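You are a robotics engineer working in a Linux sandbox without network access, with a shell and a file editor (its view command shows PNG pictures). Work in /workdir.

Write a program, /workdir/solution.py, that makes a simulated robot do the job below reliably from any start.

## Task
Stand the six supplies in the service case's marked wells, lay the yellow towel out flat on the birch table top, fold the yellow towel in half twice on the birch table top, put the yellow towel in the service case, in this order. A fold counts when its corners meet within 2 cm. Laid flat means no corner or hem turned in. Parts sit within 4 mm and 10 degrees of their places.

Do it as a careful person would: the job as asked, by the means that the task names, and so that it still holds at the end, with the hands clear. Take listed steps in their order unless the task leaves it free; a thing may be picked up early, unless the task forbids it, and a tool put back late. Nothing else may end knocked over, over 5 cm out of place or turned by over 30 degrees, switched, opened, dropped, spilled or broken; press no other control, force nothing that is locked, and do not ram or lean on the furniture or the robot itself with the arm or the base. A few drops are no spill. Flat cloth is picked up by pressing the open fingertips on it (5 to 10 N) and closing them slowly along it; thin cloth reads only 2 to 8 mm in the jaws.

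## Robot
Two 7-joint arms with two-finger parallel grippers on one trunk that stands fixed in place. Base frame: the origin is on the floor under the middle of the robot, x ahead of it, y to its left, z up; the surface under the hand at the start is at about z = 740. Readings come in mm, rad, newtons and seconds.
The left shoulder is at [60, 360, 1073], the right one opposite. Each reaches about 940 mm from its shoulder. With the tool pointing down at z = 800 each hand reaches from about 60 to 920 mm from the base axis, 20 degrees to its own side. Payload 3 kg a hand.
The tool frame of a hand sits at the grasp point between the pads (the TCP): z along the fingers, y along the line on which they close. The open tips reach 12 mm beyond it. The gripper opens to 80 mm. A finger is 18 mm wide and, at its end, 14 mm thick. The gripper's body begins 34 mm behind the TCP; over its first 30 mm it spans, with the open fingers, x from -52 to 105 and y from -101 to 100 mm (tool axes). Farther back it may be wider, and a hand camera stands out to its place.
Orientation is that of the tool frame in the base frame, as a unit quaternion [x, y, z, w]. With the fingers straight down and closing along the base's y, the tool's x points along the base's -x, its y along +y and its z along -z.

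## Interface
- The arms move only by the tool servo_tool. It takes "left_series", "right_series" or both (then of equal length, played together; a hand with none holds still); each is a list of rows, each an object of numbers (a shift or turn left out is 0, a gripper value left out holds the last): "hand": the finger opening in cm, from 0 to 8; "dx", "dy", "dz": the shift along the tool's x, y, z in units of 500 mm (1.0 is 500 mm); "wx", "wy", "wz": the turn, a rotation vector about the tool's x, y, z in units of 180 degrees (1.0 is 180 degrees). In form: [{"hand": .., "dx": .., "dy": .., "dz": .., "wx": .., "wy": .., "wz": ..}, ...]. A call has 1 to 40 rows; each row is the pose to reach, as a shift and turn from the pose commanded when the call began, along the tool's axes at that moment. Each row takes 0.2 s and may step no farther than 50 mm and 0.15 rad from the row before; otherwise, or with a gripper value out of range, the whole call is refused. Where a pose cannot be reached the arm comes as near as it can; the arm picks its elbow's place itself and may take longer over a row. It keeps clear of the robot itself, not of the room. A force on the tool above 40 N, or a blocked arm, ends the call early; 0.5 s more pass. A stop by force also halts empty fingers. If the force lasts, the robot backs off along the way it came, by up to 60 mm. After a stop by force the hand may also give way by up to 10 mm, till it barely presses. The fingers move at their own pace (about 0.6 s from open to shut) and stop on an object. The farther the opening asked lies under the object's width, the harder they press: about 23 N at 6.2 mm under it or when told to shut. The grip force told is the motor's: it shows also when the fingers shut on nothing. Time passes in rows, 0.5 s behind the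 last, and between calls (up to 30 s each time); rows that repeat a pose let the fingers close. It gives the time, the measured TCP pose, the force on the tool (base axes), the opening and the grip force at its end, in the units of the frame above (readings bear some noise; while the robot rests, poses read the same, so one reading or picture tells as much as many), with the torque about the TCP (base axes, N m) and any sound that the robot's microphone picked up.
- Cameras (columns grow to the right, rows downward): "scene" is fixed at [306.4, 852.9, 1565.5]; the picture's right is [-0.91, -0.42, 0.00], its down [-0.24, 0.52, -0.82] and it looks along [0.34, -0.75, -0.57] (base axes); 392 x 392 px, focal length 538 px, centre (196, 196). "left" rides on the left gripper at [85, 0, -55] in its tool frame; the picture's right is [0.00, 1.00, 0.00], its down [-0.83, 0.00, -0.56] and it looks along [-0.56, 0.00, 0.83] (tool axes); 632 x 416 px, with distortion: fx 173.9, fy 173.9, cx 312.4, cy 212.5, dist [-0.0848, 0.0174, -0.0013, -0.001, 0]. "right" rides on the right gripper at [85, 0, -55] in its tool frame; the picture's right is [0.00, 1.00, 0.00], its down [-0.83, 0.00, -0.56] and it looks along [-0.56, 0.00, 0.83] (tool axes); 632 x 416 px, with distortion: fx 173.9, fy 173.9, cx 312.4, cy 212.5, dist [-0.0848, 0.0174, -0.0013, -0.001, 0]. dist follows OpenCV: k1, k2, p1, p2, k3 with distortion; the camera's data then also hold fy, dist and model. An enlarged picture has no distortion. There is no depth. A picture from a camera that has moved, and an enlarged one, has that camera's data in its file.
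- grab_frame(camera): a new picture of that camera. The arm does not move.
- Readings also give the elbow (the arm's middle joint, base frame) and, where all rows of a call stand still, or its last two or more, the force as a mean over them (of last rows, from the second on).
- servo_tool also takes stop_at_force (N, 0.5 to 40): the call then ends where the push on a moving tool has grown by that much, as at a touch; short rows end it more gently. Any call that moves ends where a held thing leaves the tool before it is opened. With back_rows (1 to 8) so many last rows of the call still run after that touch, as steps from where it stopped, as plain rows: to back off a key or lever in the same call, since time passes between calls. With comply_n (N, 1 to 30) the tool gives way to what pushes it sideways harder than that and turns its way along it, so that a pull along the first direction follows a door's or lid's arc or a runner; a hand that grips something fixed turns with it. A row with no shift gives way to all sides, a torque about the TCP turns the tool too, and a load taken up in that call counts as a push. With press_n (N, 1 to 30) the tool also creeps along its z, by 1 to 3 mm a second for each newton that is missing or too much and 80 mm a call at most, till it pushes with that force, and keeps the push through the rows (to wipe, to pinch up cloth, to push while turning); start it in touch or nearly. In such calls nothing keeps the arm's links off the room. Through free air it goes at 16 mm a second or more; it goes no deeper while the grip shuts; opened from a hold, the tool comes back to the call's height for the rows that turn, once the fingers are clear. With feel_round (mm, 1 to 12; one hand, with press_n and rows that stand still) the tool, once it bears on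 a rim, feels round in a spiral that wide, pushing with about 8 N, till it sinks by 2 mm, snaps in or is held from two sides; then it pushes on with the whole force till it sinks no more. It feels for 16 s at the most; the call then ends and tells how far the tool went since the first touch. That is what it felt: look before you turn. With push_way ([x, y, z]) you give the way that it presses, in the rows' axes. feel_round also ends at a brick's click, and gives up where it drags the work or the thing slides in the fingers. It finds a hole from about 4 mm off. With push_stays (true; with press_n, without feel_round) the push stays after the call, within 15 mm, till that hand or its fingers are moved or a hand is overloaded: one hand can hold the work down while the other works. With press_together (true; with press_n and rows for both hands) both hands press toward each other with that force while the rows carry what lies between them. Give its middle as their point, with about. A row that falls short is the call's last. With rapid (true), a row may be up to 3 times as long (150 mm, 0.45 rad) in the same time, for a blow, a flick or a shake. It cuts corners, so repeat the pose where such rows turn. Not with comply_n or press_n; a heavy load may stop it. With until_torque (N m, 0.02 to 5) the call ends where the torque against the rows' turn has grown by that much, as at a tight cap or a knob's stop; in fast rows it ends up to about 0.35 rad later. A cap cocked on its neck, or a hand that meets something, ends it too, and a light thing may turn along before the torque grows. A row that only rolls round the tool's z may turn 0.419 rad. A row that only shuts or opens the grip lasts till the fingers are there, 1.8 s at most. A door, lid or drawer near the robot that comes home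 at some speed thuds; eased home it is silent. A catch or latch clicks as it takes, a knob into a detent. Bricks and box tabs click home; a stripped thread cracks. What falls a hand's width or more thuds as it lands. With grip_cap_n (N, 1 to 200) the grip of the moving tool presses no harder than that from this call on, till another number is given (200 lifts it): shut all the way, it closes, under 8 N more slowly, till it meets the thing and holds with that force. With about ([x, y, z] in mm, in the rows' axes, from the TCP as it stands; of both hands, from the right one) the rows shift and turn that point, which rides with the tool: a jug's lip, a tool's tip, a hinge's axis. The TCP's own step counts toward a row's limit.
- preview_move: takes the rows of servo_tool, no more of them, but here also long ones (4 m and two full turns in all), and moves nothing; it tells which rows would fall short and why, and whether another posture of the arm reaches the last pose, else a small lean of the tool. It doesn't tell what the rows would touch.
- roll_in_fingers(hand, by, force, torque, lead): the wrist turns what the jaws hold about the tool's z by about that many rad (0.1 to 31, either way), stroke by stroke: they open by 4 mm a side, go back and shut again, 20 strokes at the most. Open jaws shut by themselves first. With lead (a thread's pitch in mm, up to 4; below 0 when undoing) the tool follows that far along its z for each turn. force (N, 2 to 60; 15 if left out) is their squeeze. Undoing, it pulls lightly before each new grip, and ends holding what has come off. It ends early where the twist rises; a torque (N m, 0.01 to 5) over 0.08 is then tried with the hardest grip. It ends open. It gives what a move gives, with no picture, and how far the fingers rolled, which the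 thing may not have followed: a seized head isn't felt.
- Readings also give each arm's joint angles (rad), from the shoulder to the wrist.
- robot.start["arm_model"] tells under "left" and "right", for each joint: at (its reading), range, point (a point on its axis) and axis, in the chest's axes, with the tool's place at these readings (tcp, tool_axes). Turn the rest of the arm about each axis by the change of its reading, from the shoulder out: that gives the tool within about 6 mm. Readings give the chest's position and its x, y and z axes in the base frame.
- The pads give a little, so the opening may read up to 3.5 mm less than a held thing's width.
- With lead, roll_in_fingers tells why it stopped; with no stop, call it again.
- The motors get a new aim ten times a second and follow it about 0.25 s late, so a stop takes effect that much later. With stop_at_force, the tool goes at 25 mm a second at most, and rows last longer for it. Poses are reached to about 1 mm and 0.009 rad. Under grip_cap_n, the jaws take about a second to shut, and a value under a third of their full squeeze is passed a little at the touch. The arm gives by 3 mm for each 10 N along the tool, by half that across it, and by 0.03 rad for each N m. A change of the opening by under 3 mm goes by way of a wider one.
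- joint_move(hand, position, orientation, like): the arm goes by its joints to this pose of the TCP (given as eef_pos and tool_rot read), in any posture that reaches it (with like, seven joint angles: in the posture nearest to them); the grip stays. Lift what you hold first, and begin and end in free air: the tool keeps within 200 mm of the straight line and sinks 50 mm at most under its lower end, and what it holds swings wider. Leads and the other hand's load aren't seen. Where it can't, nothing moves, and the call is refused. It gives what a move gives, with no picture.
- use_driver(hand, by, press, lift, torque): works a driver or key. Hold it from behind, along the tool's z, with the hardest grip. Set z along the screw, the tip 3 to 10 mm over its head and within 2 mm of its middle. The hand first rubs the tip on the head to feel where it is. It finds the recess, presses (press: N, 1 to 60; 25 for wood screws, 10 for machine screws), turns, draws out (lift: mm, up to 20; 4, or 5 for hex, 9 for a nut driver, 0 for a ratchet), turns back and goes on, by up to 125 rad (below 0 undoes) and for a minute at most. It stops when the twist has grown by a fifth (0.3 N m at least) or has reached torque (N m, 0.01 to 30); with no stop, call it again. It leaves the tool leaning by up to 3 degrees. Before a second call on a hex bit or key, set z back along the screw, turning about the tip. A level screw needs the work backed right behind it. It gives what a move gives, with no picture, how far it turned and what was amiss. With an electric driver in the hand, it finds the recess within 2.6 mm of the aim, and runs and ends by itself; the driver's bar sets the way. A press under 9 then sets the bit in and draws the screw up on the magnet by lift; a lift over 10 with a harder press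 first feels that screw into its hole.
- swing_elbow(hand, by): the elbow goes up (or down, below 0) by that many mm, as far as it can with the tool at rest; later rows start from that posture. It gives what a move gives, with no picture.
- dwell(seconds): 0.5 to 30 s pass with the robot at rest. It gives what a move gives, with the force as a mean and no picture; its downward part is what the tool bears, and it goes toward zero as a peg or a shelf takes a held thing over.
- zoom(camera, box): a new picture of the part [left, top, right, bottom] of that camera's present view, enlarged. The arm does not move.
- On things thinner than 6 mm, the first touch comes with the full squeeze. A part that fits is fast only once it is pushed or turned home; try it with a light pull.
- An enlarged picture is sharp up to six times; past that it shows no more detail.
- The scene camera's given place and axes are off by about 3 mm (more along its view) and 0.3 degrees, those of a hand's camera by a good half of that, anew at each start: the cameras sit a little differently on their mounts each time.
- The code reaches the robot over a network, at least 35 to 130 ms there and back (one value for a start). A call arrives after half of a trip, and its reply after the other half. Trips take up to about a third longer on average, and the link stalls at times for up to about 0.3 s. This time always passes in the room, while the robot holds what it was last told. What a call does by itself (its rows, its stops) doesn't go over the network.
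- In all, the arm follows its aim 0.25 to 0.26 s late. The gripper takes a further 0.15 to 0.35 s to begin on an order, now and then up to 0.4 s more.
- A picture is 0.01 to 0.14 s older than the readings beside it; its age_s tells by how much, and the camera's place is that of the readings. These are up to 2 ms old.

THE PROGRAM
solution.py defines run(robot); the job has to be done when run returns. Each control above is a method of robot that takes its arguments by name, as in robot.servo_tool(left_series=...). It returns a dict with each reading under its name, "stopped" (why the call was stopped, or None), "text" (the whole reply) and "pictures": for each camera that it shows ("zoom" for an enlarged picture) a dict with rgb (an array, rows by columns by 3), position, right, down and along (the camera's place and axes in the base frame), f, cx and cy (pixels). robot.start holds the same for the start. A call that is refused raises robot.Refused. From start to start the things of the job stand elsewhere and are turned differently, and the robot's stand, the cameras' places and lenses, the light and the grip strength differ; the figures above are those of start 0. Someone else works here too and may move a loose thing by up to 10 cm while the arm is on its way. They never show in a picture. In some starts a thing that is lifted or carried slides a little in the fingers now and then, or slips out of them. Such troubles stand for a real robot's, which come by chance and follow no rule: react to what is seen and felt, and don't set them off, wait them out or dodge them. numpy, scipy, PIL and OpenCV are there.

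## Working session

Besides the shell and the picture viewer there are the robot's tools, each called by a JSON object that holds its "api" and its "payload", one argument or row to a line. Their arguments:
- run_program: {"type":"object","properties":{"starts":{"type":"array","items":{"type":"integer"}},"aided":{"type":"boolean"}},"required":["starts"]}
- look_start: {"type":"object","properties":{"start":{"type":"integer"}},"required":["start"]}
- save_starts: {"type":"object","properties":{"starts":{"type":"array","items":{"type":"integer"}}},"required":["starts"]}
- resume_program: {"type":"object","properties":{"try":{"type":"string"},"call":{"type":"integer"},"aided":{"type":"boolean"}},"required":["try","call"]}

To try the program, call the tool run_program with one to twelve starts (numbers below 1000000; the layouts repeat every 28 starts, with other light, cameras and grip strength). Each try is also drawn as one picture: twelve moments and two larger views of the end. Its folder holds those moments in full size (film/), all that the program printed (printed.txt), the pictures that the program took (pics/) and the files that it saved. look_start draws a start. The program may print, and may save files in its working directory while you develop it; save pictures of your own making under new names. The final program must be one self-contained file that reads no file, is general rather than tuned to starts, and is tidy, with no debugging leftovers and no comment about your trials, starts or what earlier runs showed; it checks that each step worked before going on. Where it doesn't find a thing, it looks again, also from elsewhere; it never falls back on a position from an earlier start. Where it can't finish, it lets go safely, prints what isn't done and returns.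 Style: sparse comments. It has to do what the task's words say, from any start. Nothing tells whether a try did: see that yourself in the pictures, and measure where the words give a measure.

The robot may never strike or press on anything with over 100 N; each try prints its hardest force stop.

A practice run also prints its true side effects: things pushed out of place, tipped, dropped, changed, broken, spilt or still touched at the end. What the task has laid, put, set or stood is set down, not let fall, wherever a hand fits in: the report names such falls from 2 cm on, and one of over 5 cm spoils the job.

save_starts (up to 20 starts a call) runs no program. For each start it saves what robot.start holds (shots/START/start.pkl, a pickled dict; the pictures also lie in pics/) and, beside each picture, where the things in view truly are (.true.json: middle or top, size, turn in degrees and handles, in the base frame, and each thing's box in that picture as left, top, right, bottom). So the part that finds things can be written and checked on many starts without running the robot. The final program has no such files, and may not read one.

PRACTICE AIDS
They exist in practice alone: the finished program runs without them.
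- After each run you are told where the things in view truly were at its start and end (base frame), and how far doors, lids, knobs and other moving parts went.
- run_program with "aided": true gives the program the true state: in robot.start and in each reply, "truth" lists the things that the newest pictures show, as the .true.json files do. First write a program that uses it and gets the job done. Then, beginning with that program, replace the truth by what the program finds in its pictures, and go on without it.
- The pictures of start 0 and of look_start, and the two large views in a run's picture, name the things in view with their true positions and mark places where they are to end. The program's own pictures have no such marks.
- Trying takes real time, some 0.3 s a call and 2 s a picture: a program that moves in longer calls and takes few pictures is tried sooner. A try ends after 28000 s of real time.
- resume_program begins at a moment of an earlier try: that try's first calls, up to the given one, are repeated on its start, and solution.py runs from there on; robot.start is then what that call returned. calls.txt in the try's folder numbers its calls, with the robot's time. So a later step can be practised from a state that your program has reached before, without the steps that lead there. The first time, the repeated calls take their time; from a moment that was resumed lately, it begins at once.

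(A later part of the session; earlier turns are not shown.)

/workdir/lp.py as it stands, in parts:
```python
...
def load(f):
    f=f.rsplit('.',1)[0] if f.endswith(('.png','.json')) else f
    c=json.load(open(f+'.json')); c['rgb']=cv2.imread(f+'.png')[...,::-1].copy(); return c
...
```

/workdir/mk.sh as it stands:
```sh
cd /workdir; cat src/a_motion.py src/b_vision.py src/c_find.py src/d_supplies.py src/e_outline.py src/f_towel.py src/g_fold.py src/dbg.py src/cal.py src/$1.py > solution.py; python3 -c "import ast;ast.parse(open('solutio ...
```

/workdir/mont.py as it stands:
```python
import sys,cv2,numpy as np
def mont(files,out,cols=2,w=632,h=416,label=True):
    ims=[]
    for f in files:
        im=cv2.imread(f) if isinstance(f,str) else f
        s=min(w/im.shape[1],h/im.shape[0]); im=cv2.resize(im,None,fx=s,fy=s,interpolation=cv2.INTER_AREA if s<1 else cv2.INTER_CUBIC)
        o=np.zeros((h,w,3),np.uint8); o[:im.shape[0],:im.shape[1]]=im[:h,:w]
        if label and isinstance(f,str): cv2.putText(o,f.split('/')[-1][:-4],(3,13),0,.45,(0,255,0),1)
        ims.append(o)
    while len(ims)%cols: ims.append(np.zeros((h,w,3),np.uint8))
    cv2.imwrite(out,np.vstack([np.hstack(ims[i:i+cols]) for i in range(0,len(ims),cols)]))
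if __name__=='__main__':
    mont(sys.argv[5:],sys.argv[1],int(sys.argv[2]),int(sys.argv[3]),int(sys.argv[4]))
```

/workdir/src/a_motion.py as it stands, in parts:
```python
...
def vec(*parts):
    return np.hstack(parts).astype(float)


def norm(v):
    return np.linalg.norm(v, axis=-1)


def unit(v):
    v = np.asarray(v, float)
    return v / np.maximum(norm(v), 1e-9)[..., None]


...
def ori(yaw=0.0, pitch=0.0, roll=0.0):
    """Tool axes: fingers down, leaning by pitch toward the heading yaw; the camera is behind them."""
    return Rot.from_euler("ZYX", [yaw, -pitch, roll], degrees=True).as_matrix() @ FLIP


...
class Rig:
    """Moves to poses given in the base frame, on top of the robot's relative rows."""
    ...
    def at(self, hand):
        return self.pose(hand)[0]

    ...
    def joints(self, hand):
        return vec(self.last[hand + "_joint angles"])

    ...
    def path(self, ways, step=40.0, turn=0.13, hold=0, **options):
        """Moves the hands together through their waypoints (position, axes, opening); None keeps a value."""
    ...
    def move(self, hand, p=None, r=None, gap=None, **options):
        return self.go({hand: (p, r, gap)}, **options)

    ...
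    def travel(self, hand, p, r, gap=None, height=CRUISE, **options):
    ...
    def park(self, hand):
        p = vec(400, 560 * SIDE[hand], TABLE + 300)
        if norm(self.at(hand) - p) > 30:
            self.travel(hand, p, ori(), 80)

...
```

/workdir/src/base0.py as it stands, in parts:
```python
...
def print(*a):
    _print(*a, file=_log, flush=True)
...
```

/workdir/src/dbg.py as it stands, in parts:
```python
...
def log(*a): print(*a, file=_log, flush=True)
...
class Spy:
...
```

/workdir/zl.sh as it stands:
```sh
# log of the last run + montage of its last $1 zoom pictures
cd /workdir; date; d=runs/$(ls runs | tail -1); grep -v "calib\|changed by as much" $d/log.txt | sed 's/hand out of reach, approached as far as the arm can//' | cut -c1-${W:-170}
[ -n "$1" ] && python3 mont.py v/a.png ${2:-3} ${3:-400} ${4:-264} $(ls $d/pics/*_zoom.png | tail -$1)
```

{"api": "run_program", "payload": {
  "starts": [0,1,2,3,7,14],
  "aided": true
}}

```text
start 0: the program ran to its end; ended at 330 s after 142 calls; force stops 6, the hardest at 40 N; side effects: none; picture: runs/074_start0/film.png
truly, at the start (base frame, mm): air duster can middle [828.0, 158.0, 789.0], turned -57.0 degrees; screen cleaner bottle middle [848.0, -76.0, 781.0], turned 119.0 degrees; foam swab tube middle [849.0, 237.0, 782.0], turned -38.0 degrees; thermal paste jar middle [776.0, -109.0, 763.0], turned -56.0 degrees; fan oil bottle middle [833.0, -10.0, 773.0], turned 117.0 degrees; solder coil tube middle [869.0, 47.0, 776.0], turned 113.0 degrees; yellow towel middle [671.0, -217.0, 762.0], its own corners [[778.0, -180.0, 751.0], [730.0, -235.0, 741.0], [642.0, -309.0, 751.0], [615.0, -114.0, 741.0]], 19% lying open; birch table top top [711.0, 15.0, 740.0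], turned 90.0 degrees; service case top [671.0, 47.0, 747.0], turned 90.0 degrees; tube amplifier chassis middle [691.0, 565.0, 799.0], turned -90.0 degrees; preamp tube middle [699.0, 777.0, 782.0], turned -10.0 degrees; blue t-shirt middle [556.0, -604.0, 781.0], its own corners (two of the hem, then the upper outer ends) [[420.0, -560.0, 742.0], [556.0, -586.0, 741.0], [470.0, -680.0, 743.0], [486.0, -525.0, 741.0]], the middle of its top edge [695.0, -612.0, 749.0], 13% lying open
truly, at the end (base frame, mm): air duster can middle [828.0, 158.0, 789.0], turned -57.0 degrees; screen cleaner bottle middle [848.0, -76.0, 781.0], turned 119.0 degrees; foam swab tube middle [849.0, 237.0, 782.0], turned -38.0 degrees; thermal paste jar middle [776.0, -109.0, 763.0], turned -56.0 degrees; fan oil bottle middle [833.0, -10.0, 773.0], turned 117.0 degrees; solder coil tube middle [869.0, 47.0, 776.0], turned 113.0 degrees; yellow towel middle [398.0, -243.0, 750.0], its own corners [[520.0, -216.0, 741.0], [342.0, -433.0, 742.0], [471.0, -200.0, 741.0], [387.0, -60.0, 741.0]], 37% lying open; birch table top top [711.0, 15.0, 740.0], turned 90.0 degrees; service case top [671.0, 47.0, 747.0], turned 90.0 degrees; tube amplifier chassis middle [691.0, 565.0, 799.0], turned -90.0 degrees; amplifier knob middle [621.0, 365.0, 749.0], turned -130.0 degrees; amplifier knob middle [621.0, 305.0, 749.0], turned -65.0 degrees; amplifier knob middle [677.0, 365.0, 749.0], turned -30.0 degrees

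start 1: the program ran to its end; ended at 360 s after 136 calls; force stops 0; side effects: none; picture: runs/074_start1/film.png
truly, at the start (base frame, mm): air duster can middle [819.0, 12.0, 789.0], turned -53.0 degrees; screen cleaner bottle middle [790.0, -180.0, 781.0], turned 74.0 degrees; foam swab tube middle [765.0, 86.0, 782.0], turned -42.0 degrees; thermal paste jar middle [769.0, -75.0, 763.0], turned 136.0 degrees; fan oil bottle middle [810.0, -236.0, 773.0], turned -70.0 degrees; solder coil tube middle [829.0, -76.0, 776.0], turned -100.0 degrees; yellow towel middle [598.0, -334.0, 763.0], its own corners [[678.0, -277.0, 741.0], [652.0, -369.0, 741.0], [542.0, -382.0, 756.0], [547.0, -207.0, 741.0]], 22% lying open; birch table top top [661.0, -135.0, 740.0], turned 90.0 degrees; service case top [621.0, -103.0, 747.0], turned 90.0 degrees; service case middle [621.0, -60.0, 756.0], turned -90.0 degrees; amplifier knob middle [571.0, 155.0, 749.0], turned -65.0 degrees; amplifier knob middle [627.0, 155.0, 749.0], turned -110.0 degrees; fuse cap middle [683.0, 155.0, 753.0], turned -90.0 degrees; amplifier knob middle [571.0, 215.0, 749.0], turned -130.0 degrees; tube shield middle [739.0, 155.0, 771.0], turned -90.0 degrees; amplifier knob middle [627.0, 215.0, 749.0], turned -30.0 degrees
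truly, at the end (base frame, mm): air duster can middle [819.0, 12.0, 789.0], turned -53.0 degrees; screen cleaner bottle middle [790.0, -180.0, 781.0], turned 74.0 degrees; foam swab tube middle [765.0, 86.0, 782.0], turned -42.0 degrees; thermal paste jar middle [769.0, -75.0, 763.0], turned 136.0 degrees; fan oil bottle middle [810.0, -236.0, 773.0], turned -70.0 degrees; solder coil tube middle [829.0, -76.0, 776.0], turned -100.0 degrees; yellow towel middle [420.0, -395.0, 746.0], its own corners [[347.0, -408.0, 742.0], [276.0, -519.0, 741.0], [498.0, -550.0, 741.0], [556.0, -245.0, 741.0]], 62% lying open; birch table top top [661.0, -135.0, 740.0], turned 90.0 degrees; service case top [621.0, -103.0, 747.0], turned 90.0 degrees; cartridge fuse middle [595.0, 627.0, 760.0], turned 90.0 degrees; preamp tube middle [649.0, 627.0, 782.0], turned -10.0 degrees; pilot bulb middle [595.0, 733.0, 763.0], turned -90.0 degrees; power tube middle [703.0, 627.0, 796.0], turned -125.0 degrees; tube amplifier chassis middle [641.0, 415.0, 799.0], turned -90.0 degrees; preamp tube middle [649.0, 733.0, 782.0], turned -50.0 degrees; tube block middle [676.0, 680.0, 750.0], turned -90.0 degrees

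start 2: the program ran to its end; ended at 310 s after 120 calls; force stops 0; side effects: none; picture: runs/074_start2/film.png
truly, at the start (base frame, mm): air duster can middle [805.0, 205.0, 789.0], turned -64.0 degrees; screen cleaner bottle middle [754.0, 69.0, 781.0], turned 169.0 degrees; foam swab tube middle [799.0, 270.0, 782.0], turned -26.0 degrees; thermal paste jar middle [711.0, -44.0, 763.0], turned -108.0 degrees; fan oil bottle middle [814.0, 135.0, 773.0], turned -86.0 degrees; solder coil tube middle [792.0, 16.0, 776.0], turned -65.0 degrees; yellow towel middle [572.0, -133.0, 759.0], its own corners [[688.0, -130.0, 744.0], [641.0, -169.0, 741.0], [538.0, -218.0, 741.0], [514.0, -4.0, 741.0]], 29% lying open; birch table top top [661.0, 65.0, 740.0], turned 90.0 degrees; service case top [621.0, 97.0, 747.0], turned 90.0 degrees; tube shield middle [739.0, 355.0, 771.0], turned -90.0 degrees; service case middle [621.0, 140.0, 756.0], turned -90.0 degrees; fuse cap middle [683.0, 355.0, 753.0], turned -90.0 degrees; amplifier knob middle [627.0, 355.0, 749.0], turned -110.0 degrees; amplifier knob middle [571.0, 355.0, 749.0], turned -65.0 degrees; tube shield middle [795.0, 355.0, 771.0], turned -90.0 degrees; amplifier knob middle [627.0, 415.0, 749.0], turned -30.0 degrees
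truly, at the end (base frame, mm): air duster can middle [805.0, 205.0, 789.0], turned -64.0 degrees; screen cleaner bottle middle [754.0, 69.0, 781.0], turned 169.0 degrees; foam swab tube middle [799.0, 270.0, 782.0], turned -26.0 degrees; thermal paste jar middle [711.0, -44.0, 763.0], turned -108.0 degrees; fan oil bottle middle [814.0, 135.0, 773.0], turned -86.0 degrees; solder coil tube middle [792.0, 16.0, 776.0], turned -65.0 degrees; yellow towel middle [480.0, -211.0, 742.0], its own corners [[325.0, -51.0, 741.0], [323.0, -365.0, 741.0], [633.0, -367.0, 741.0], [606.0, -101.0, 741.0]], 98% lying open; birch table top top [661.0, 65.0, 740.0], turned 90.0 degrees; service case top [621.0, 97.0, 747.0], turned 90.0 degrees; tube amplifier chassis middle [641.0, 615.0, 799.0], turned -90.0 degrees; amplifier knob middle [571.0, 415.0, 749.0], turned -130.0 degrees; amplifier knob middle [571.0, 355.0, 749.0], turned -65.0 degrees; amplifier knob middle [627.0, 415.0, 749.0], turned -30.0 degrees; amplifier knob middle [627.0, 355.0, 749.0], turned -110.0 degrees; amplifier knob middle [683.0, 415.0, 749.0], turned -80.0 degrees; cartridge fuse middle [595.0, 827.0, 760.0], turned 90.0 degrees

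start 3: the program ran to its end; ended at 379 s after 130 calls; force stops 0; side effects: none; picture: runs/074_start3/film.png
truly, at the start (base frame, mm): air duster can middle [809.0, 240.0, 789.0], turned -155.0 degrees; screen cleaner bottle middle [820.0, 2.0, 781.0], turned 170.0 degrees; foam swab tube middle [793.0, 318.0, 782.0], turned -17.0 degrees; thermal paste jar middle [778.0, 113.0, 763.0], turned -98.0 degrees; fan oil bottle middle [739.0, -26.0, 773.0], turned 1.0 degrees; solder coil tube middle [786.0, 182.0, 776.0], turned 40.0 degrees; yellow towel middle [585.0, -127.0, 759.0], its own corners [[707.0, -152.0, 744.0], [634.0, -182.0, 741.0], [528.0, -202.0, 742.0], [582.0, 13.0, 741.0]], 31% lying open; birch table top top [661.0, 115.0, 740.0], turned 90.0 degrees; service case top [621.0, 147.0, 747.0], turned 90.0 degrees; service case middle [621.0, 190.0, 756.0], turned -90.0 degrees; amplifier knob middle [571.0, 405.0, 749.0], turned -65.0 degrees; amplifier knob middle [627.0, 405.0, 749.0], turned -110.0 degrees; blue t-shirt middle [506.0, -504.0, 781.0], its own corners (two of the hem, then the upper outer ends) [[370.0, -460.0, 742.0], [506.0, -486.0, 741.0], [420.0, -580.0, 743.0], [436.0, -425.0, 741.0]], the middle of its top edge [645.0, -512.0, 749.0], 13% lying open; amplifier knob middle [571.0, 465.0, 749.0], turned -130.0 degrees; fuse cap middle [683.0, 405.0, 753.0], turned -90.0 degrees; amplifier knob middle [627.0, 465.0, 749.0], turned -30.0 degrees
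truly, at the end (base frame, mm): air duster can middle [809.0, 240.0, 789.0], turned -155.0 degrees; screen cleaner bottle middle [820.0, 2.0, 781.0], turned 170.0 degrees; foam swab tube middle [793.0, 318.0, 782.0], turned -17.0 degrees; thermal paste jar middle [778.0, 113.0, 763.0], turned -98.0 degrees; fan oil bottle middle [739.0, -26.0, 773.0], turned 1.0 degrees; solder coil tube middle [786.0, 182.0, 776.0], turned 40.0 degrees; yellow towel middle [489.0, -149.0, 741.0], its own corners [[641.0, 13.0, 743.0], [650.0, -294.0, 750.0], [338.0, -315.0, 742.0], [324.0, 1.0, 745.0]], 100% lying open; birch table top top [661.0, 115.0, 740.0], turned 90.0 degrees; service case top [621.0, 147.0, 747.0], turned 90.0 degrees; amplifier knob middle [571.0, 465.0, 749.0], turned -130.0 degrees; amplifier knob middle [571.0, 405.0, 749.0], turned -65.0 degrees; tube amplifier chassis middle [641.0, 665.0, 799.0], turned -90.0 degrees; amplifier knob middle [627.0, 465.0, 749.0], turned -30.0 degrees; amplifier knob middle [627.0, 405.0, 749.0], turned -110.0 degrees; amplifier knob middle [683.0, 465.0, 749.0], turned -80.0 degrees; fuse cap middle [683.0, 405.0, 753.0], turned -90.0 degrees

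start 7: the program ran to its end; ended at 358 s after 151 calls; force stops 0; side effects: none; picture: runs/074_start7/film.png
truly, at the start (base frame, mm): air duster can middle [803.0, -113.0, 789.0], turned 110.0 degrees; screen cleaner bottle middle [807.0, -342.0, 781.0], turned -40.0 degrees; foam swab tube middle [786.0, -8.0, 782.0], turned -29.0 degrees; thermal paste jar middle [822.0, 79.0, 763.0], turned 66.0 degrees; fan oil bottle middle [796.0, -200.0, 773.0], turned 174.0 degrees; solder coil tube middle [821.0, 32.0, 776.0], turned 80.0 degrees; yellow towel middle [601.0, -370.0, 764.0], its own corners [[705.0, -386.0, 749.0], [642.0, -420.0, 741.0], [539.0, -433.0, 741.0], [595.0, -234.0, 751.0]], 21% lying open; birch table top top [661.0, -135.0, 740.0], turned 90.0 degrees; service case top [621.0, -103.0, 747.0], turned 90.0 degrees; tube shield middle [739.0, 155.0, 771.0], turned -90.0 degrees; service case middle [621.0, -60.0, 756.0], turned -90.0 degrees; fuse cap middle [683.0, 155.0, 753.0], turned -90.0 degrees; tube shield middle [795.0, 155.0, 771.0], turned -90.0 degrees; amplifier knob middle [627.0, 155.0, 749.0], turned -110.0 degrees; amplifier knob middle [571.0, 155.0, 749.0], turned -65.0 degrees; tube shield middle [795.0, 215.0, 771.0], turned -90.0 degrees
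truly, at the end (base frame, mm): air duster can middle [803.0, -113.0, 789.0], turned 110.0 degrees; screen cleaner bottle middle [807.0, -342.0, 781.0], turned -40.0 degrees; foam swab tube middle [786.0, -8.0, 782.0], turned -29.0 degrees; thermal paste jar middle [822.0, 79.0, 763.0], turned 66.0 degrees; fan oil bottle middle [796.0, -200.0, 773.0], turned 174.0 degrees; solder coil tube middle [821.0, 32.0, 776.0], turned 80.0 degrees; yellow towel middle [380.0, -409.0, 747.0], its own corners [[367.0, -550.0, 741.0], [318.0, -258.0, 751.0], [474.0, -252.0, 741.0], [428.0, -481.0, 741.0]], 51% lying open; birch table top top [661.0, -135.0, 740.0], turned 90.0 degrees; service case top [621.0, -103.0, 747.0], turned 90.0 degrees; power tube middle [703.0, 627.0, 796.0], turned -125.0 degrees; tube amplifier chassis middle [641.0, 415.0, 799.0], turned -90.0 degrees; tube block middle [676.0, 680.0, 750.0], turned -90.0 degrees; rectifier tube middle [757.0, 627.0, 792.0], turned -40.0 degrees; blue t-shirt middle [506.0, -754.0, 781.0], its own corners (two of the hem, then the upper outer ends) [[370.0, -710.0, 742.0], [506.0, -736.0, 741.0], [420.0, -830.0, 743.0], [436.0, -675.0, 741.0]], the middle of its top edge [645.0, -762.0, 749.0], 13% lying open

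start 14: the program ran to its end; ended at 363 s after 140 calls; force stops 0; side effects: none; picture: runs/074_start14/film.png
truly, at the start (base frame, mm): air duster can middle [766.0, 233.0, 789.0], turned -118.0 degrees; screen cleaner bottle middle [812.0, 3.0, 781.0], turned 73.0 degrees; foam swab tube middle [786.0, 292.0, 782.0], turned -17.0 degrees; thermal paste jar middle [653.0, 50.0, 763.0], turned 178.0 degrees; fan oil bottle middle [819.0, 344.0, 773.0], turned 86.0 degrees; solder coil tube middle [821.0, 173.0, 776.0], turned -136.0 degrees; yellow towel middle [613.0, -76.0, 764.0], its own corners [[715.0, -77.0, 750.0], [656.0, -123.0, 741.0], [540.0, -120.0, 743.0], [599.0, 40.0, 741.0]], 20% lying open; birch table top top [661.0, 165.0, 740.0], turned 90.0 degrees; service case top [621.0, 197.0, 747.0], turned 90.0 degrees; blue t-shirt middle [506.0, -454.0, 781.0], its own corners (two of the hem, then the upper outer ends) [[370.0, -410.0, 742.0], [506.0, -436.0, 741.0], [420.0, -530.0, 743.0], [436.0, -375.0, 741.0]], the middle of its top edge [645.0, -462.0, 749.0], 13% lying open; tube amplifier chassis middle [641.0, 715.0, 799.0], turned -90.0 degrees; amplifier knob middle [571.0, 515.0, 749.0], turned -130.0 degrees
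truly, at the end (base frame, mm): air duster can middle [766.0, 233.0, 789.0], turned -118.0 degrees; screen cleaner bottle middle [812.0, 3.0, 781.0], turned 73.0 degrees; foam swab tube middle [786.0, 292.0, 782.0], turned -17.0 degrees; thermal paste jar middle [653.0, 49.0, 763.0], turned 178.0 degrees; fan oil bottle middle [819.0, 344.0, 773.0], turned 86.0 degrees; solder coil tube middle [821.0, 173.0, 776.0], turned -136.0 degrees; yellow towel middle [477.0, -105.0, 742.0], its own corners [[636.0, 46.0, 744.0], [625.0, -254.0, 756.0], [318.0, -262.0, 748.0], [336.0, 39.0, 741.0]], 97% lying open; birch table top top [661.0, 165.0, 740.0], turned 90.0 degrees; service case top [621.0, 197.0, 747.0], turned 90.0 degrees; amplifier knob middle [571.0, 515.0, 749.0], turned -130.0 degrees; amplifier knob middle [571.0, 455.0, 749.0], turned -65.0 degrees; amplifier knob middle [627.0, 515.0, 749.0], turned -30.0 degrees; amplifier knob middle [627.0, 455.0, 749.0], turned -110.0 degrees; tube amplifier chassis middle [641.0, 715.0, 799.0], turned -90.0 degrees; amplifier knob middle [683.0, 515.0, 749.0], turned -80.0 degrees; fuse cap middle [683.0, 455.0, 753.0], turned -90.0 degrees
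```

```bash
cd /workdir && cat > ts.sh <<'EOF'
cd /workdir; C=${C:-5} X='pinch\|seen\|smooth\|worth' W=${W:-100} sh tl.sh | sed 's/ own=.*//; s/dict_values//; s/stopped in row.*limit at/F/; s/ (the readings.*//; s/view//; s/ t=[0-9.]* area=/ /; s/\[(.*//; s/None/H/g' | tr '\n' ' ' | sed 's/== runs\//\n/g; s/  */ /g'
EOF
sh ts.sh
```

```text
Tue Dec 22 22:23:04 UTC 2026 
074_start0 [7] 0.194 [19] 0.433 taut 310 2.6 2.7 ([0, 0]) [40] 0.400 hem -1 13 343 taut 310 2.4 3.3 ([0, H]) [66] 0.378 hem 1 35 264 [73] F 40 N [75] F 40 N [77] F 40 N [82] F 40 N [84] F 40 N [86] F 40 N [92] 0.363 hem -1 -11 335 taut 310 5.3 3.4 ([0, H]) [120] 0.369 hem 1 -39 292 [126] left hand out of reach, approached as far as the arm can: row 24 (row 24: the arm would mee REFUSED joint_move it found no way there; nothing moved [127] left hand out of reach, approached as far as the arm can: row 2 (row 2: the arm would meet [129] left hand out of reach, approached as far as the arm can: row 1 (row 1: the arm would meet [130] left hand out of reach, approached as far as the arm can: row 2 (row 2: the arm would meet REFUSED joint_move it found no way there; nothing moved [131] left hand out of reach, approached as far as the arm can: row 1 (row 1: the arm would meet [133] left hand out of reach, approached as far as the arm can: row 1 (row 1: the arm would meet [140] 0.364 
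074_start1 [7] 0.220 [19] 0.278 taut 310 2.9 3.6 ([0, 0]) [41] 0.569 hem 1 47 277 [56] left hand out of reach, approached as far as the arm can: row 2 (row 2: the arm would meet t taut 261 3.6 2.6 ([H, H]) [72] 0.625 hem 1 -5 279 taut 262 3.5 2.9 ([H, H]) [98] 0.620 hem -1 -74 282 [107] left hand out of reach, approached as far as the arm can: row 4 (row 4: the arm would meet [110] left hand out of reach, approached as far as the arm can: row 3 (row 3: the arm would meet [117] 0.628 hem -1 -73 284 [126] left hand out of reach, approached as far as the arm can: row 5 (row 5: the arm would meet [129] left hand out of reach, approached as far as the arm can: row 4 (row 4: the arm would meet [136] 0.628 
074_start14 [7] 0.210 [20] 0.281 [28] 0.286 [41] 0.459 taut 310 3.0 4.0 ([-22, 0]) [61] 0.383 hem 1 44 265 taut 264 3.1 3.6 ([0, H]) [89] 0.735 hem -1 5 309 taut 294 3.2 2.9 ([H, H]) [125] 0.985 [140] 0.981 
074_start2 [7] 0.284 [17] 0.387 taut 310 2.8 2.9 ([22, 22]) [41] 0.436 hem 1 -16 262 taut 256 2.7 2.8 ([H, H]) [68] 0.711 hem -1 -83 312 taut 290 2.4 2.1 ([H, H]) [96] 0.984 [105] 0.981 [120] 0.982 
074_start3 [7] 0.298 [25] 0.420 taut 309 2.6 2.6 ([0, 0]) [49] 0.431 hem 1 33 274 taut 236 3.5 2.4 ([0, H]) [77] 0.760 hem 1 -94 307 taut 271 2.4 2.4 ([0, H]) [104] 0.876 hem -1 6 315 taut 292 3.0 2.4 ([H, H]) [130] 0.999 
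074_start7 [7] 0.214 [17] 0.507 taut 310 2.4 3.1 ([0, 0]) [40] 0.439 hem 1 46 272 [60] left hand out of reach, approached as far as the arm can: row 1 (row 1: the arm would meet t REFUSED joint_move it found no way there; nothing moved [64] 0.474 hem 1 46 266 [84] left hand out of reach, approached as far as the arm can: row 1 (row 1: the arm would meet t [88] 0.483 hem -1 1 293 [106] left hand out of reach, approached as far as the arm can: row 8 (row 8: the arm would meet taut 245 7.4 3.0 ([0, 0]) [121] 0.577 hem -1 -12 293 taut 269 3.6 3.9 ([H, H]) [150] 0.505 
```

View /workdir/v/a.png

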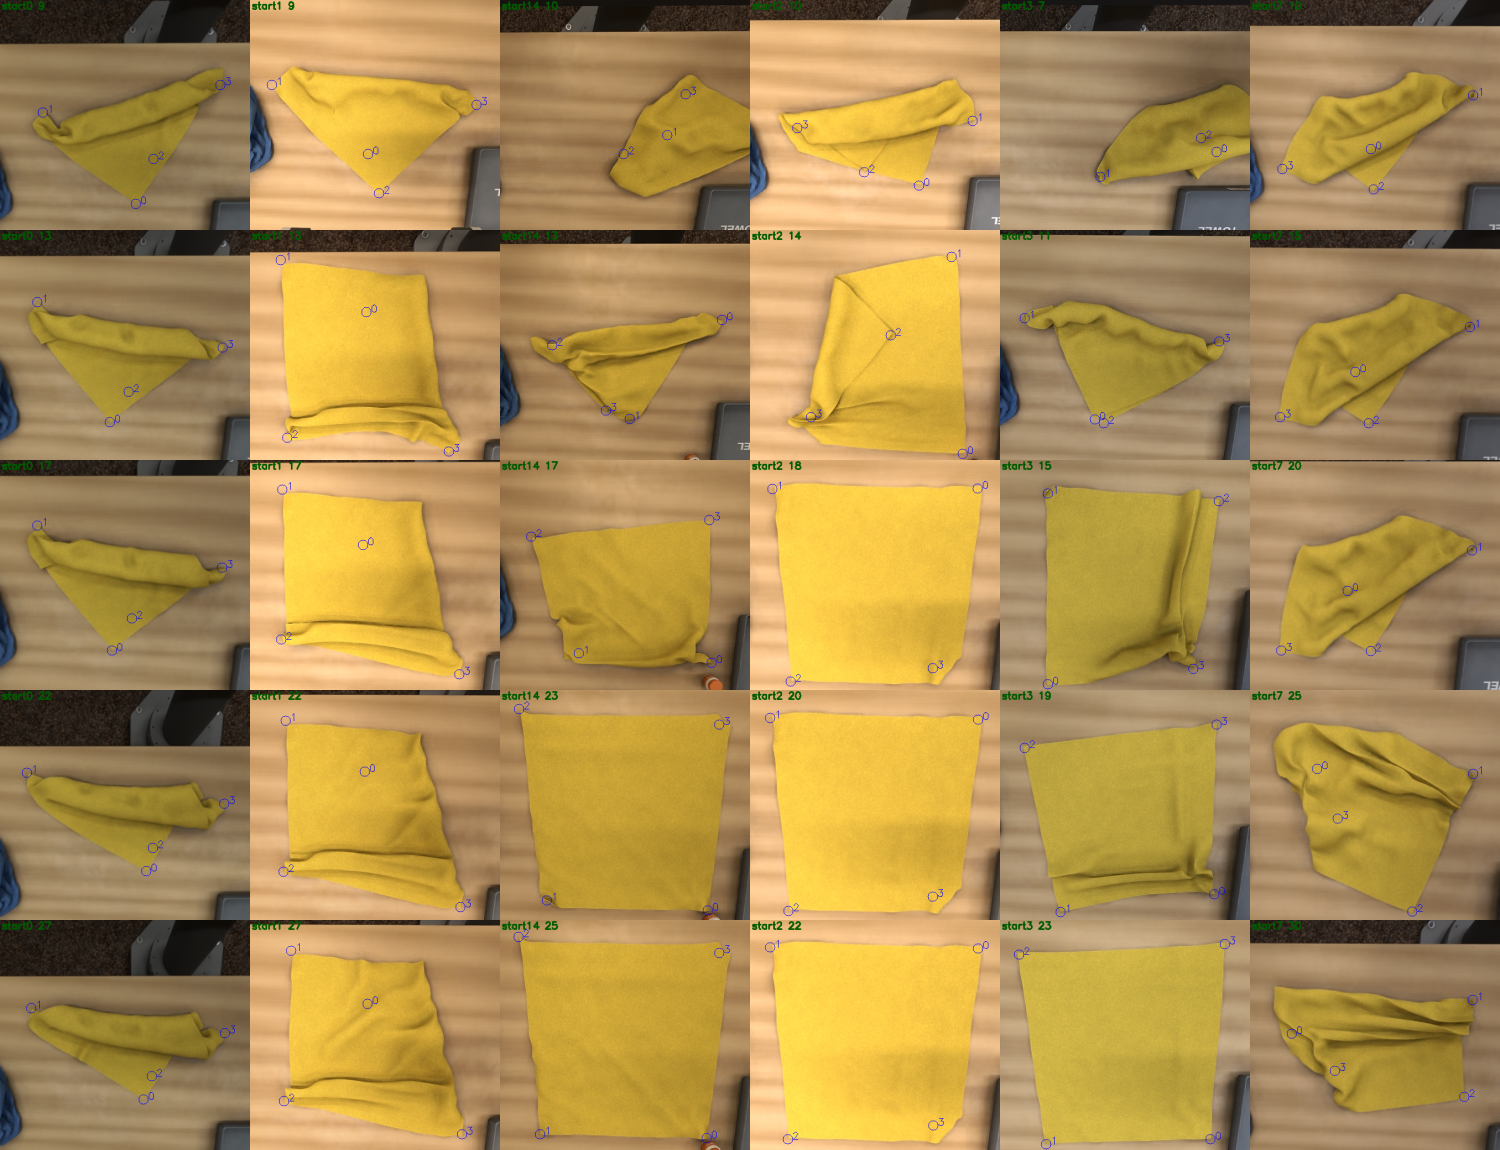

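```bash
cd /workdir && for s in 0 1 7; do echo == $s; grep -h -B3 "would me" runs/074_start$s/log.txt | sed 's/hand out of reach, approached as far as the arm can//; s/own=//; s/open.*//; s/row [0-9]* (row//' | grep -v "^--\|REFUSED\|^view" | cut -c1-110 | head -11; done; grep -h -A2 "\[7[357]\]" runs/074_start0/log.txt | head -3 | cut -c1-330;  grep -h -B3 "\[73\]" runs/074_start0/log.txt | cut -c1-100
```

```text
== 0
 hem 1 -39 292 [(0.9, -39), (0.9, -2)]
  seen [ 346. -438.] c1:13
 pinch right 3.5 [ 69. -10.   0.] [ 358. -405.  755.] 2.7
   [126] left :  24: the arm would meet the other arm; short by 12.0 mm and 0.035 rad)
   [127] left :  2: the arm would meet the other arm; short by 20.0 mm and 0.0 rad)
  seen [ 519. -217.] c0:1
   [129] left :  1: the arm would meet the other arm; short by 22.0 mm and 0.0 rad)
   [130] left :  2: the arm would meet the other arm; short by 18.0 mm and 0.0 rad)
   [131] left :  1: the arm would meet the other arm; short by 26.0 mm and 0.0 rad)
  seen [ 519. -217.] c0:1
   [133] left :  1: the arm would meet the other arm; short by 22.0 mm and 0.0 rad)
== 1
 pinch left 3.5 [-43.  -0.   0.] [ 427. -254.  756.] 3.6
  seen [ 630. -408.] c2:1
 pinch right 3.5 [137.  -0.   0.] [ 591. -425.  754.] 2.7
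   [56] left :  2: the arm would meet the other arm; short by 10.0 mm and 0.07 rad)
  seen [ 294. -331.] c0:99
 pinch right 3.5 [-61. -20.  -0.] [ 331. -344.  758.] 3.0
  seen [ 560. -247.] c3:2
   [107] left :  4: the arm would meet the other arm; short by 22.0 mm and 0.0 rad)
  seen [ 560. -247.] c3:2
   [110] left :  3: the arm would meet the other arm; short by 12.0 mm and 0.0 rad)
  seen [ 292. -334.] c0:94
== 7
 pinch right 3.5 [136.  -0.   0.] [ 501. -421.  756.] 0.2
  seen [ 542. -379.] c2:1
 pinch right 7 [136.  -0.   0.] [ 509. -400.  755.] 0.0
   [60] left :  1: the arm would meet the other arm; short by 38.0 mm and 0.0 rad)
 pinch right 3.5 [136.  -0.   0.] [ 509. -410.  755.] 0.2
  seen [ 553. -366.] c2:1
 pinch right 7 [136.  -0.   0.] [ 519. -389.  755.] 0.0
   [84] left :  1: the arm would meet the other arm; short by 6.0 mm and 0.0 rad)
 pinch right 7 [37. -0.  0.] [ 414. -472.  754.] 3.0
  seen [ 342. -224.] c1:9
 pinch left 3.5 [-66.  -0.   0.] [ 359. -258.  755.] 8.6
   [73] stopped in row 1 (left hand): the force on the tool passed its limit at 40 N (the readings are from after the stop); the commanded pose is now the measured one
   [75] stopped in row 1 (left hand): the force on the tool passed its limit at 40 N (the readings are from after the stop); the commanded pose is now the measured one
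   [77] stopped in row 1 (left hand): the force on the tool passed its limit at 40 N (the readings are from after the stop); the commanded pose is now the measured one
  worth [('c1:5', 0.8), ('c1:52', -0.5), ('c0:2', 0.9), ('c3:6', 0.3)] 2
 hem 1 35 264 [(-0.1, -50), (0.5, 35)]
  seen [436. -76.] c3:2
   [73] stopped in row 1 (left hand): the force on the tool passed its limit at 40 N (the readings a
```

```bash
cd /workdir && cat > src/e17.py <<'EOF'
def run(robot):
    robot = Spy(robot); g = Rig(robot); out = []
    cases = [((358, -405), 69, -10, (500, -225), -129, 0, 110), ((331, -344), -61, -20, (525, -262), -164, 0, 0),
             ((591, -425), 137, 0, (427, -254), -43, 0, 0), ((365, -262), 0, 0, (620, -262), 180, 0, 0), ((365, -262), 0, 0, (620, -262), 180, 0, 110),
             ((365, -60), 0, 0, (620, -60), 180, 0, 110), ((600, -200), 135, 0, (400, 0), -45, 0, -110), ((400, -540), 45, 0, (560, -300), -135, 10, 110)]
    for a, ya, la, b, yb, lb, dz in cases:
        g.park('left')
        g.travel('right', vec(a, 880 - min(dz, 0)), ori(ya, la), 0, height=900)
        b0 = vec(b) + [0, 140]
        g.travel('left', vec(b0, 880 + max(dz, 0)), ori(yb, lb), 80, height=900)
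        g.path({'left': [(vec(q, 880 + max(dz, 0)), None, None) for q in (b, vec(a) + 90 * unit(vec(b) - a))]}, step=10)
        out.append({k: v for k, v in g.last.items() if k not in ('pictures', 'truth')})
        log(a, b, g.at('left').round(), g.joints('left').round(1), g.joints('right').round(1))
        g.move('left', vec(b0, 880 + max(dz, 0)))
    pickle.dump((robot.start['arm_model'], out), open('arms.pkl', 'wb'))
EOF
sh mk.sh e17; cat > fk.py <<'EOF'
import numpy as np,pickle,sys
from scipy.spatial.transform import Rotation as R
def fk(m,q):
    P=np.array(m['point']+[m['tcp']],float); A=np.array(m['axis'],float); T=np.array(m['tool_axes'],float)
    for i in range(7):
        r=R.from_rotvec(A[i]*(q[i]-m['at'][i])); P[i+1:]=r.apply(P[i+1:]-P[i])+P[i]; T=r.apply(T)
        if i<6: A[i+1:]=r.apply(A[i+1:])
    return P+[0,0,1073],T
if __name__=='__main__':
    M,out=pickle.load(open(sys.argv[1],'rb'))
    for o in out:
        S={}
        for h in ('left','right'):
            P,T=fk(M[h],o[h+'_joint angles']); F=P[7]-207*T[2]
            S[h]={'up':(P[0],P[3]),'fore':(P[3],P[4]),'wr':(P[4],F),'fl':(F,P[6]),'palm':(P[7]-70*T[2]-83*T[1],P[7]-70*T[2]+83*T[1])}
        t=np.linspace(0,1,30)[:,None]; D=[]
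        for a,(p,q) in S['left'].items():
            for b,(u,v) in S['right'].items():
                D.append((int(np.linalg.norm((p+t*(q-p))[:,None]-(u+t*(v-u))[None],axis=-1).min()),a,b))
        print(sorted(D)[:3],'elbows',S['left']['up'][1].round(),S['right']['up'][1].round())
EOF
```

```text
(no output)
```

{"api": "run_program", "payload": {
  "starts": [1],
  "aided": true
}}

```text
start 1: the program ran to its end; ended at 199 s after 58 calls; force stops 0; side effects: none; picture: runs/075_start1/film.png
truly, at the start (base frame, mm): air duster can middle [819.0, 12.0, 789.0], turned -53.0 degrees; screen cleaner bottle middle [790.0, -180.0, 781.0], turned 74.0 degrees; foam swab tube middle [765.0, 86.0, 782.0], turned -42.0 degrees; thermal paste jar middle [769.0, -75.0, 763.0], turned 136.0 degrees; fan oil bottle middle [810.0, -236.0, 773.0], turned -70.0 degrees; solder coil tube middle [829.0, -76.0, 776.0], turned -100.0 degrees; yellow towel middle [598.0, -334.0, 763.0], its own corners [[678.0, -277.0, 741.0], [652.0, -369.0, 741.0], [542.0, -382.0, 756.0], [547.0, -207.0, 741.0]], 22% lying open; birch table top top [661.0, -135.0, 740.0], turned 90.0 degrees; service case top [621.0, -103.0, 747.0], turned 90.0 degrees; service case middle [621.0, -60.0, 756.0], turned -90.0 degrees; amplifier knob middle [571.0, 155.0, 749.0], turned -65.0 degrees; amplifier knob middle [627.0, 155.0, 749.0], turned -110.0 degrees; fuse cap middle [683.0, 155.0, 753.0], turned -90.0 degrees; amplifier knob middle [571.0, 215.0, 749.0], turned -130.0 degrees; tube shield middle [739.0, 155.0, 771.0], turned -90.0 degrees; amplifier knob middle [627.0, 215.0, 749.0], turned -30.0 degrees
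truly, at the end (base frame, mm): air duster can middle [819.0, 12.0, 789.0], turned -53.0 degrees; screen cleaner bottle middle [790.0, -180.0, 781.0], turned 74.0 degrees; foam swab tube middle [765.0, 86.0, 782.0], turned -42.0 degrees; thermal paste jar middle [769.0, -75.0, 763.0], turned 136.0 degrees; fan oil bottle middle [810.0, -236.0, 773.0], turned -70.0 degrees; solder coil tube middle [829.0, -76.0, 776.0], turned -100.0 degrees; yellow towel middle [598.0, -334.0, 763.0], its own corners [[678.0, -277.0, 741.0], [652.0, -369.0, 741.0], [542.0, -382.0, 756.0], [547.0, -207.0, 741.0]], 22% lying open; birch table top top [661.0, -135.0, 740.0], turned 90.0 degrees; service case top [621.0, -103.0, 747.0], turned 90.0 degrees; blue t-shirt middle [506.0, -754.0, 781.0], its own corners (two of the hem, then the upper outer ends) [[370.0, -710.0, 742.0], [506.0, -736.0, 741.0], [420.0, -830.0, 743.0], [436.0, -675.0, 741.0]], the middle of its top edge [645.0, -762.0, 749.0], 13% lying open; service case middle [621.0, -60.0, 756.0], turned -90.0 degrees; amplifier knob middle [571.0, 155.0, 749.0], turned -65.0 degrees; amplifier knob middle [627.0, 155.0, 749.0], turned -110.0 degrees; fuse cap middle [683.0, 155.0, 753.0], turned -90.0 degrees; tube shield middle [739.0, 155.0, 771.0], turned -90.0 degrees; service kit leaflet middle [961.0, -51.0, 873.0], turned -91.0 degrees
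```

```bash
cd /workdir && sh zl.sh | sed 's/  */ /g; s/; the commanded.*//'; python3 fk.py runs/$(ls runs | tail -1)/arms.pkl
```

```text
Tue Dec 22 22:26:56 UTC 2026
 [5] left : row 25 (row 25: the arm would meet the other arm; short by 11.0 mm and 0.0 rad)
(358, -405) (500, -225) [ 438. -302. 990.] [ 1. 0.8 0.2 1.1 -0.1 1.3 -1.2] [-0. -0.3 -0.1 3. -0.4 0.5 -1. ]
 [13] left : row 22 (row 22: the arm would meet the other arm; short by 9.0 mm and 0.0 rad)
(331, -344) (525, -262) [ 470. -284. 880.] [ 0.4 1.4 1.4 1.1 -1.4 1.5 -1.4] [-0.1 -0.3 0. 3. 0.5 0.7 0.6]
 [22] left : row 17 (row 17: the arm would meet the other arm; short by 11.0 mm and 0.0 rad)
(591, -425) (427, -254) [ 434. -260. 880.] [ 1.2 0.8 -0.2 1.4 0.2 1. 0.2] [-0.2 0.3 0.1 2.3 -0. 0.6 -2.5]
 [30] left : row 11 (row 11: the arm is stretched; short by 4.0 mm and 0.0 rad)
(365, -262) (620, -262) [ 620. -221. 879.] [ 0.9 1.3 -0.3 0.5 0.3 1.4 -2.4] [ 0. -0.3 0.3 3. 0.2 0.4 0.2]
 [36] left : row 10 (row 10: the arm is stretched; short by 9.0 mm and 0.0 rad)
(365, -262) (620, -262) [ 618. -208. 990.] [ 0.9 1.2 -0.4 0.5 0.4 1.5 -2.4] [ 0. -0.3 0.3 3. 0.2 0.4 0.2]
 [43] left : row 31 (row 31: the arm would meet the other arm; short by 9.0 mm and 0.0 rad)
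(365, -60) (620, -60) [464. -60. 989.] [-0.4 1. 1.5 2. -1. 1.3 -1.7] [ 0.1 0. 0.6 2.6 -0. 0.5 0.8]
 [50] left : row 27 (row 27: the arm would meet the other arm; short by 5.0 mm and 0.0 rad)
(600, -200) (400, 0) [486. -85. 879.] [-1.5 -0.7 2.2 1.9 0.7 0.9 -0.4] [-0.1 0.2 0.4 2.1 -0.1 0.9 -2. ]
 [57] left : row 11 (row 11: the arm is stretched; short by 7.0 mm and 0.0 rad)
(400, -540) (560, -300) [ 560. -265. 989.] [ 0.7 1.2 0.8 0.4 -0.6 1.6 -1.4] [-0.5 -0.1 0. 2.8 0. 0.5 -1.3]
[(97, 'fl', 'fl'), (97, 'fl', 'wr'), (99, 'palm', 'fl')] elbows [ 213.  120. 1234.] [  40. -371. 1399.]
[(70, 'palm', 'palm'), (81, 'fl', 'palm'), (151, 'palm', 'fl')] elbows [ 325.  172. 1102.] [  29. -358. 1398.]
[(158, 'fl', 'fore'), (158, 'wr', 'fore'), (170, 'fl', 'wr')] elbows [ 177.  107. 1243.] [ 219. -384. 1357.]
[(200, 'fore', 'palm'), (204, 'fore', 'fl'), (204, 'fore', 'wr')] elbows [ 282.  121. 1087.] [  46. -333. 1398.]
[(234, 'fore', 'fl'), (234, 'fore', 'wr'), (244, 'wr', 'fl')] elbows [ 281.  127. 1134.] [  45. -334. 1398.]
[(98, 'fl', 'fl'), (98, 'fl', 'wr'), (98, 'palm', 'fl')] elbows [ 333.  396. 1248.] [ 124. -301. 1388.]
[(164, 'fl', 'fl'), (164, 'fl', 'palm'), (164, 'wr', 'fl')] elbows [ 104.  111. 1279.] [ 186. -342. 1374.]
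[(320, 'palm', 'fl'), (322, 'palm', 'wr'), (335, 'fl', 'fl')] elbows [ 274.  119. 1124.] [ 108. -385. 1395.]
```

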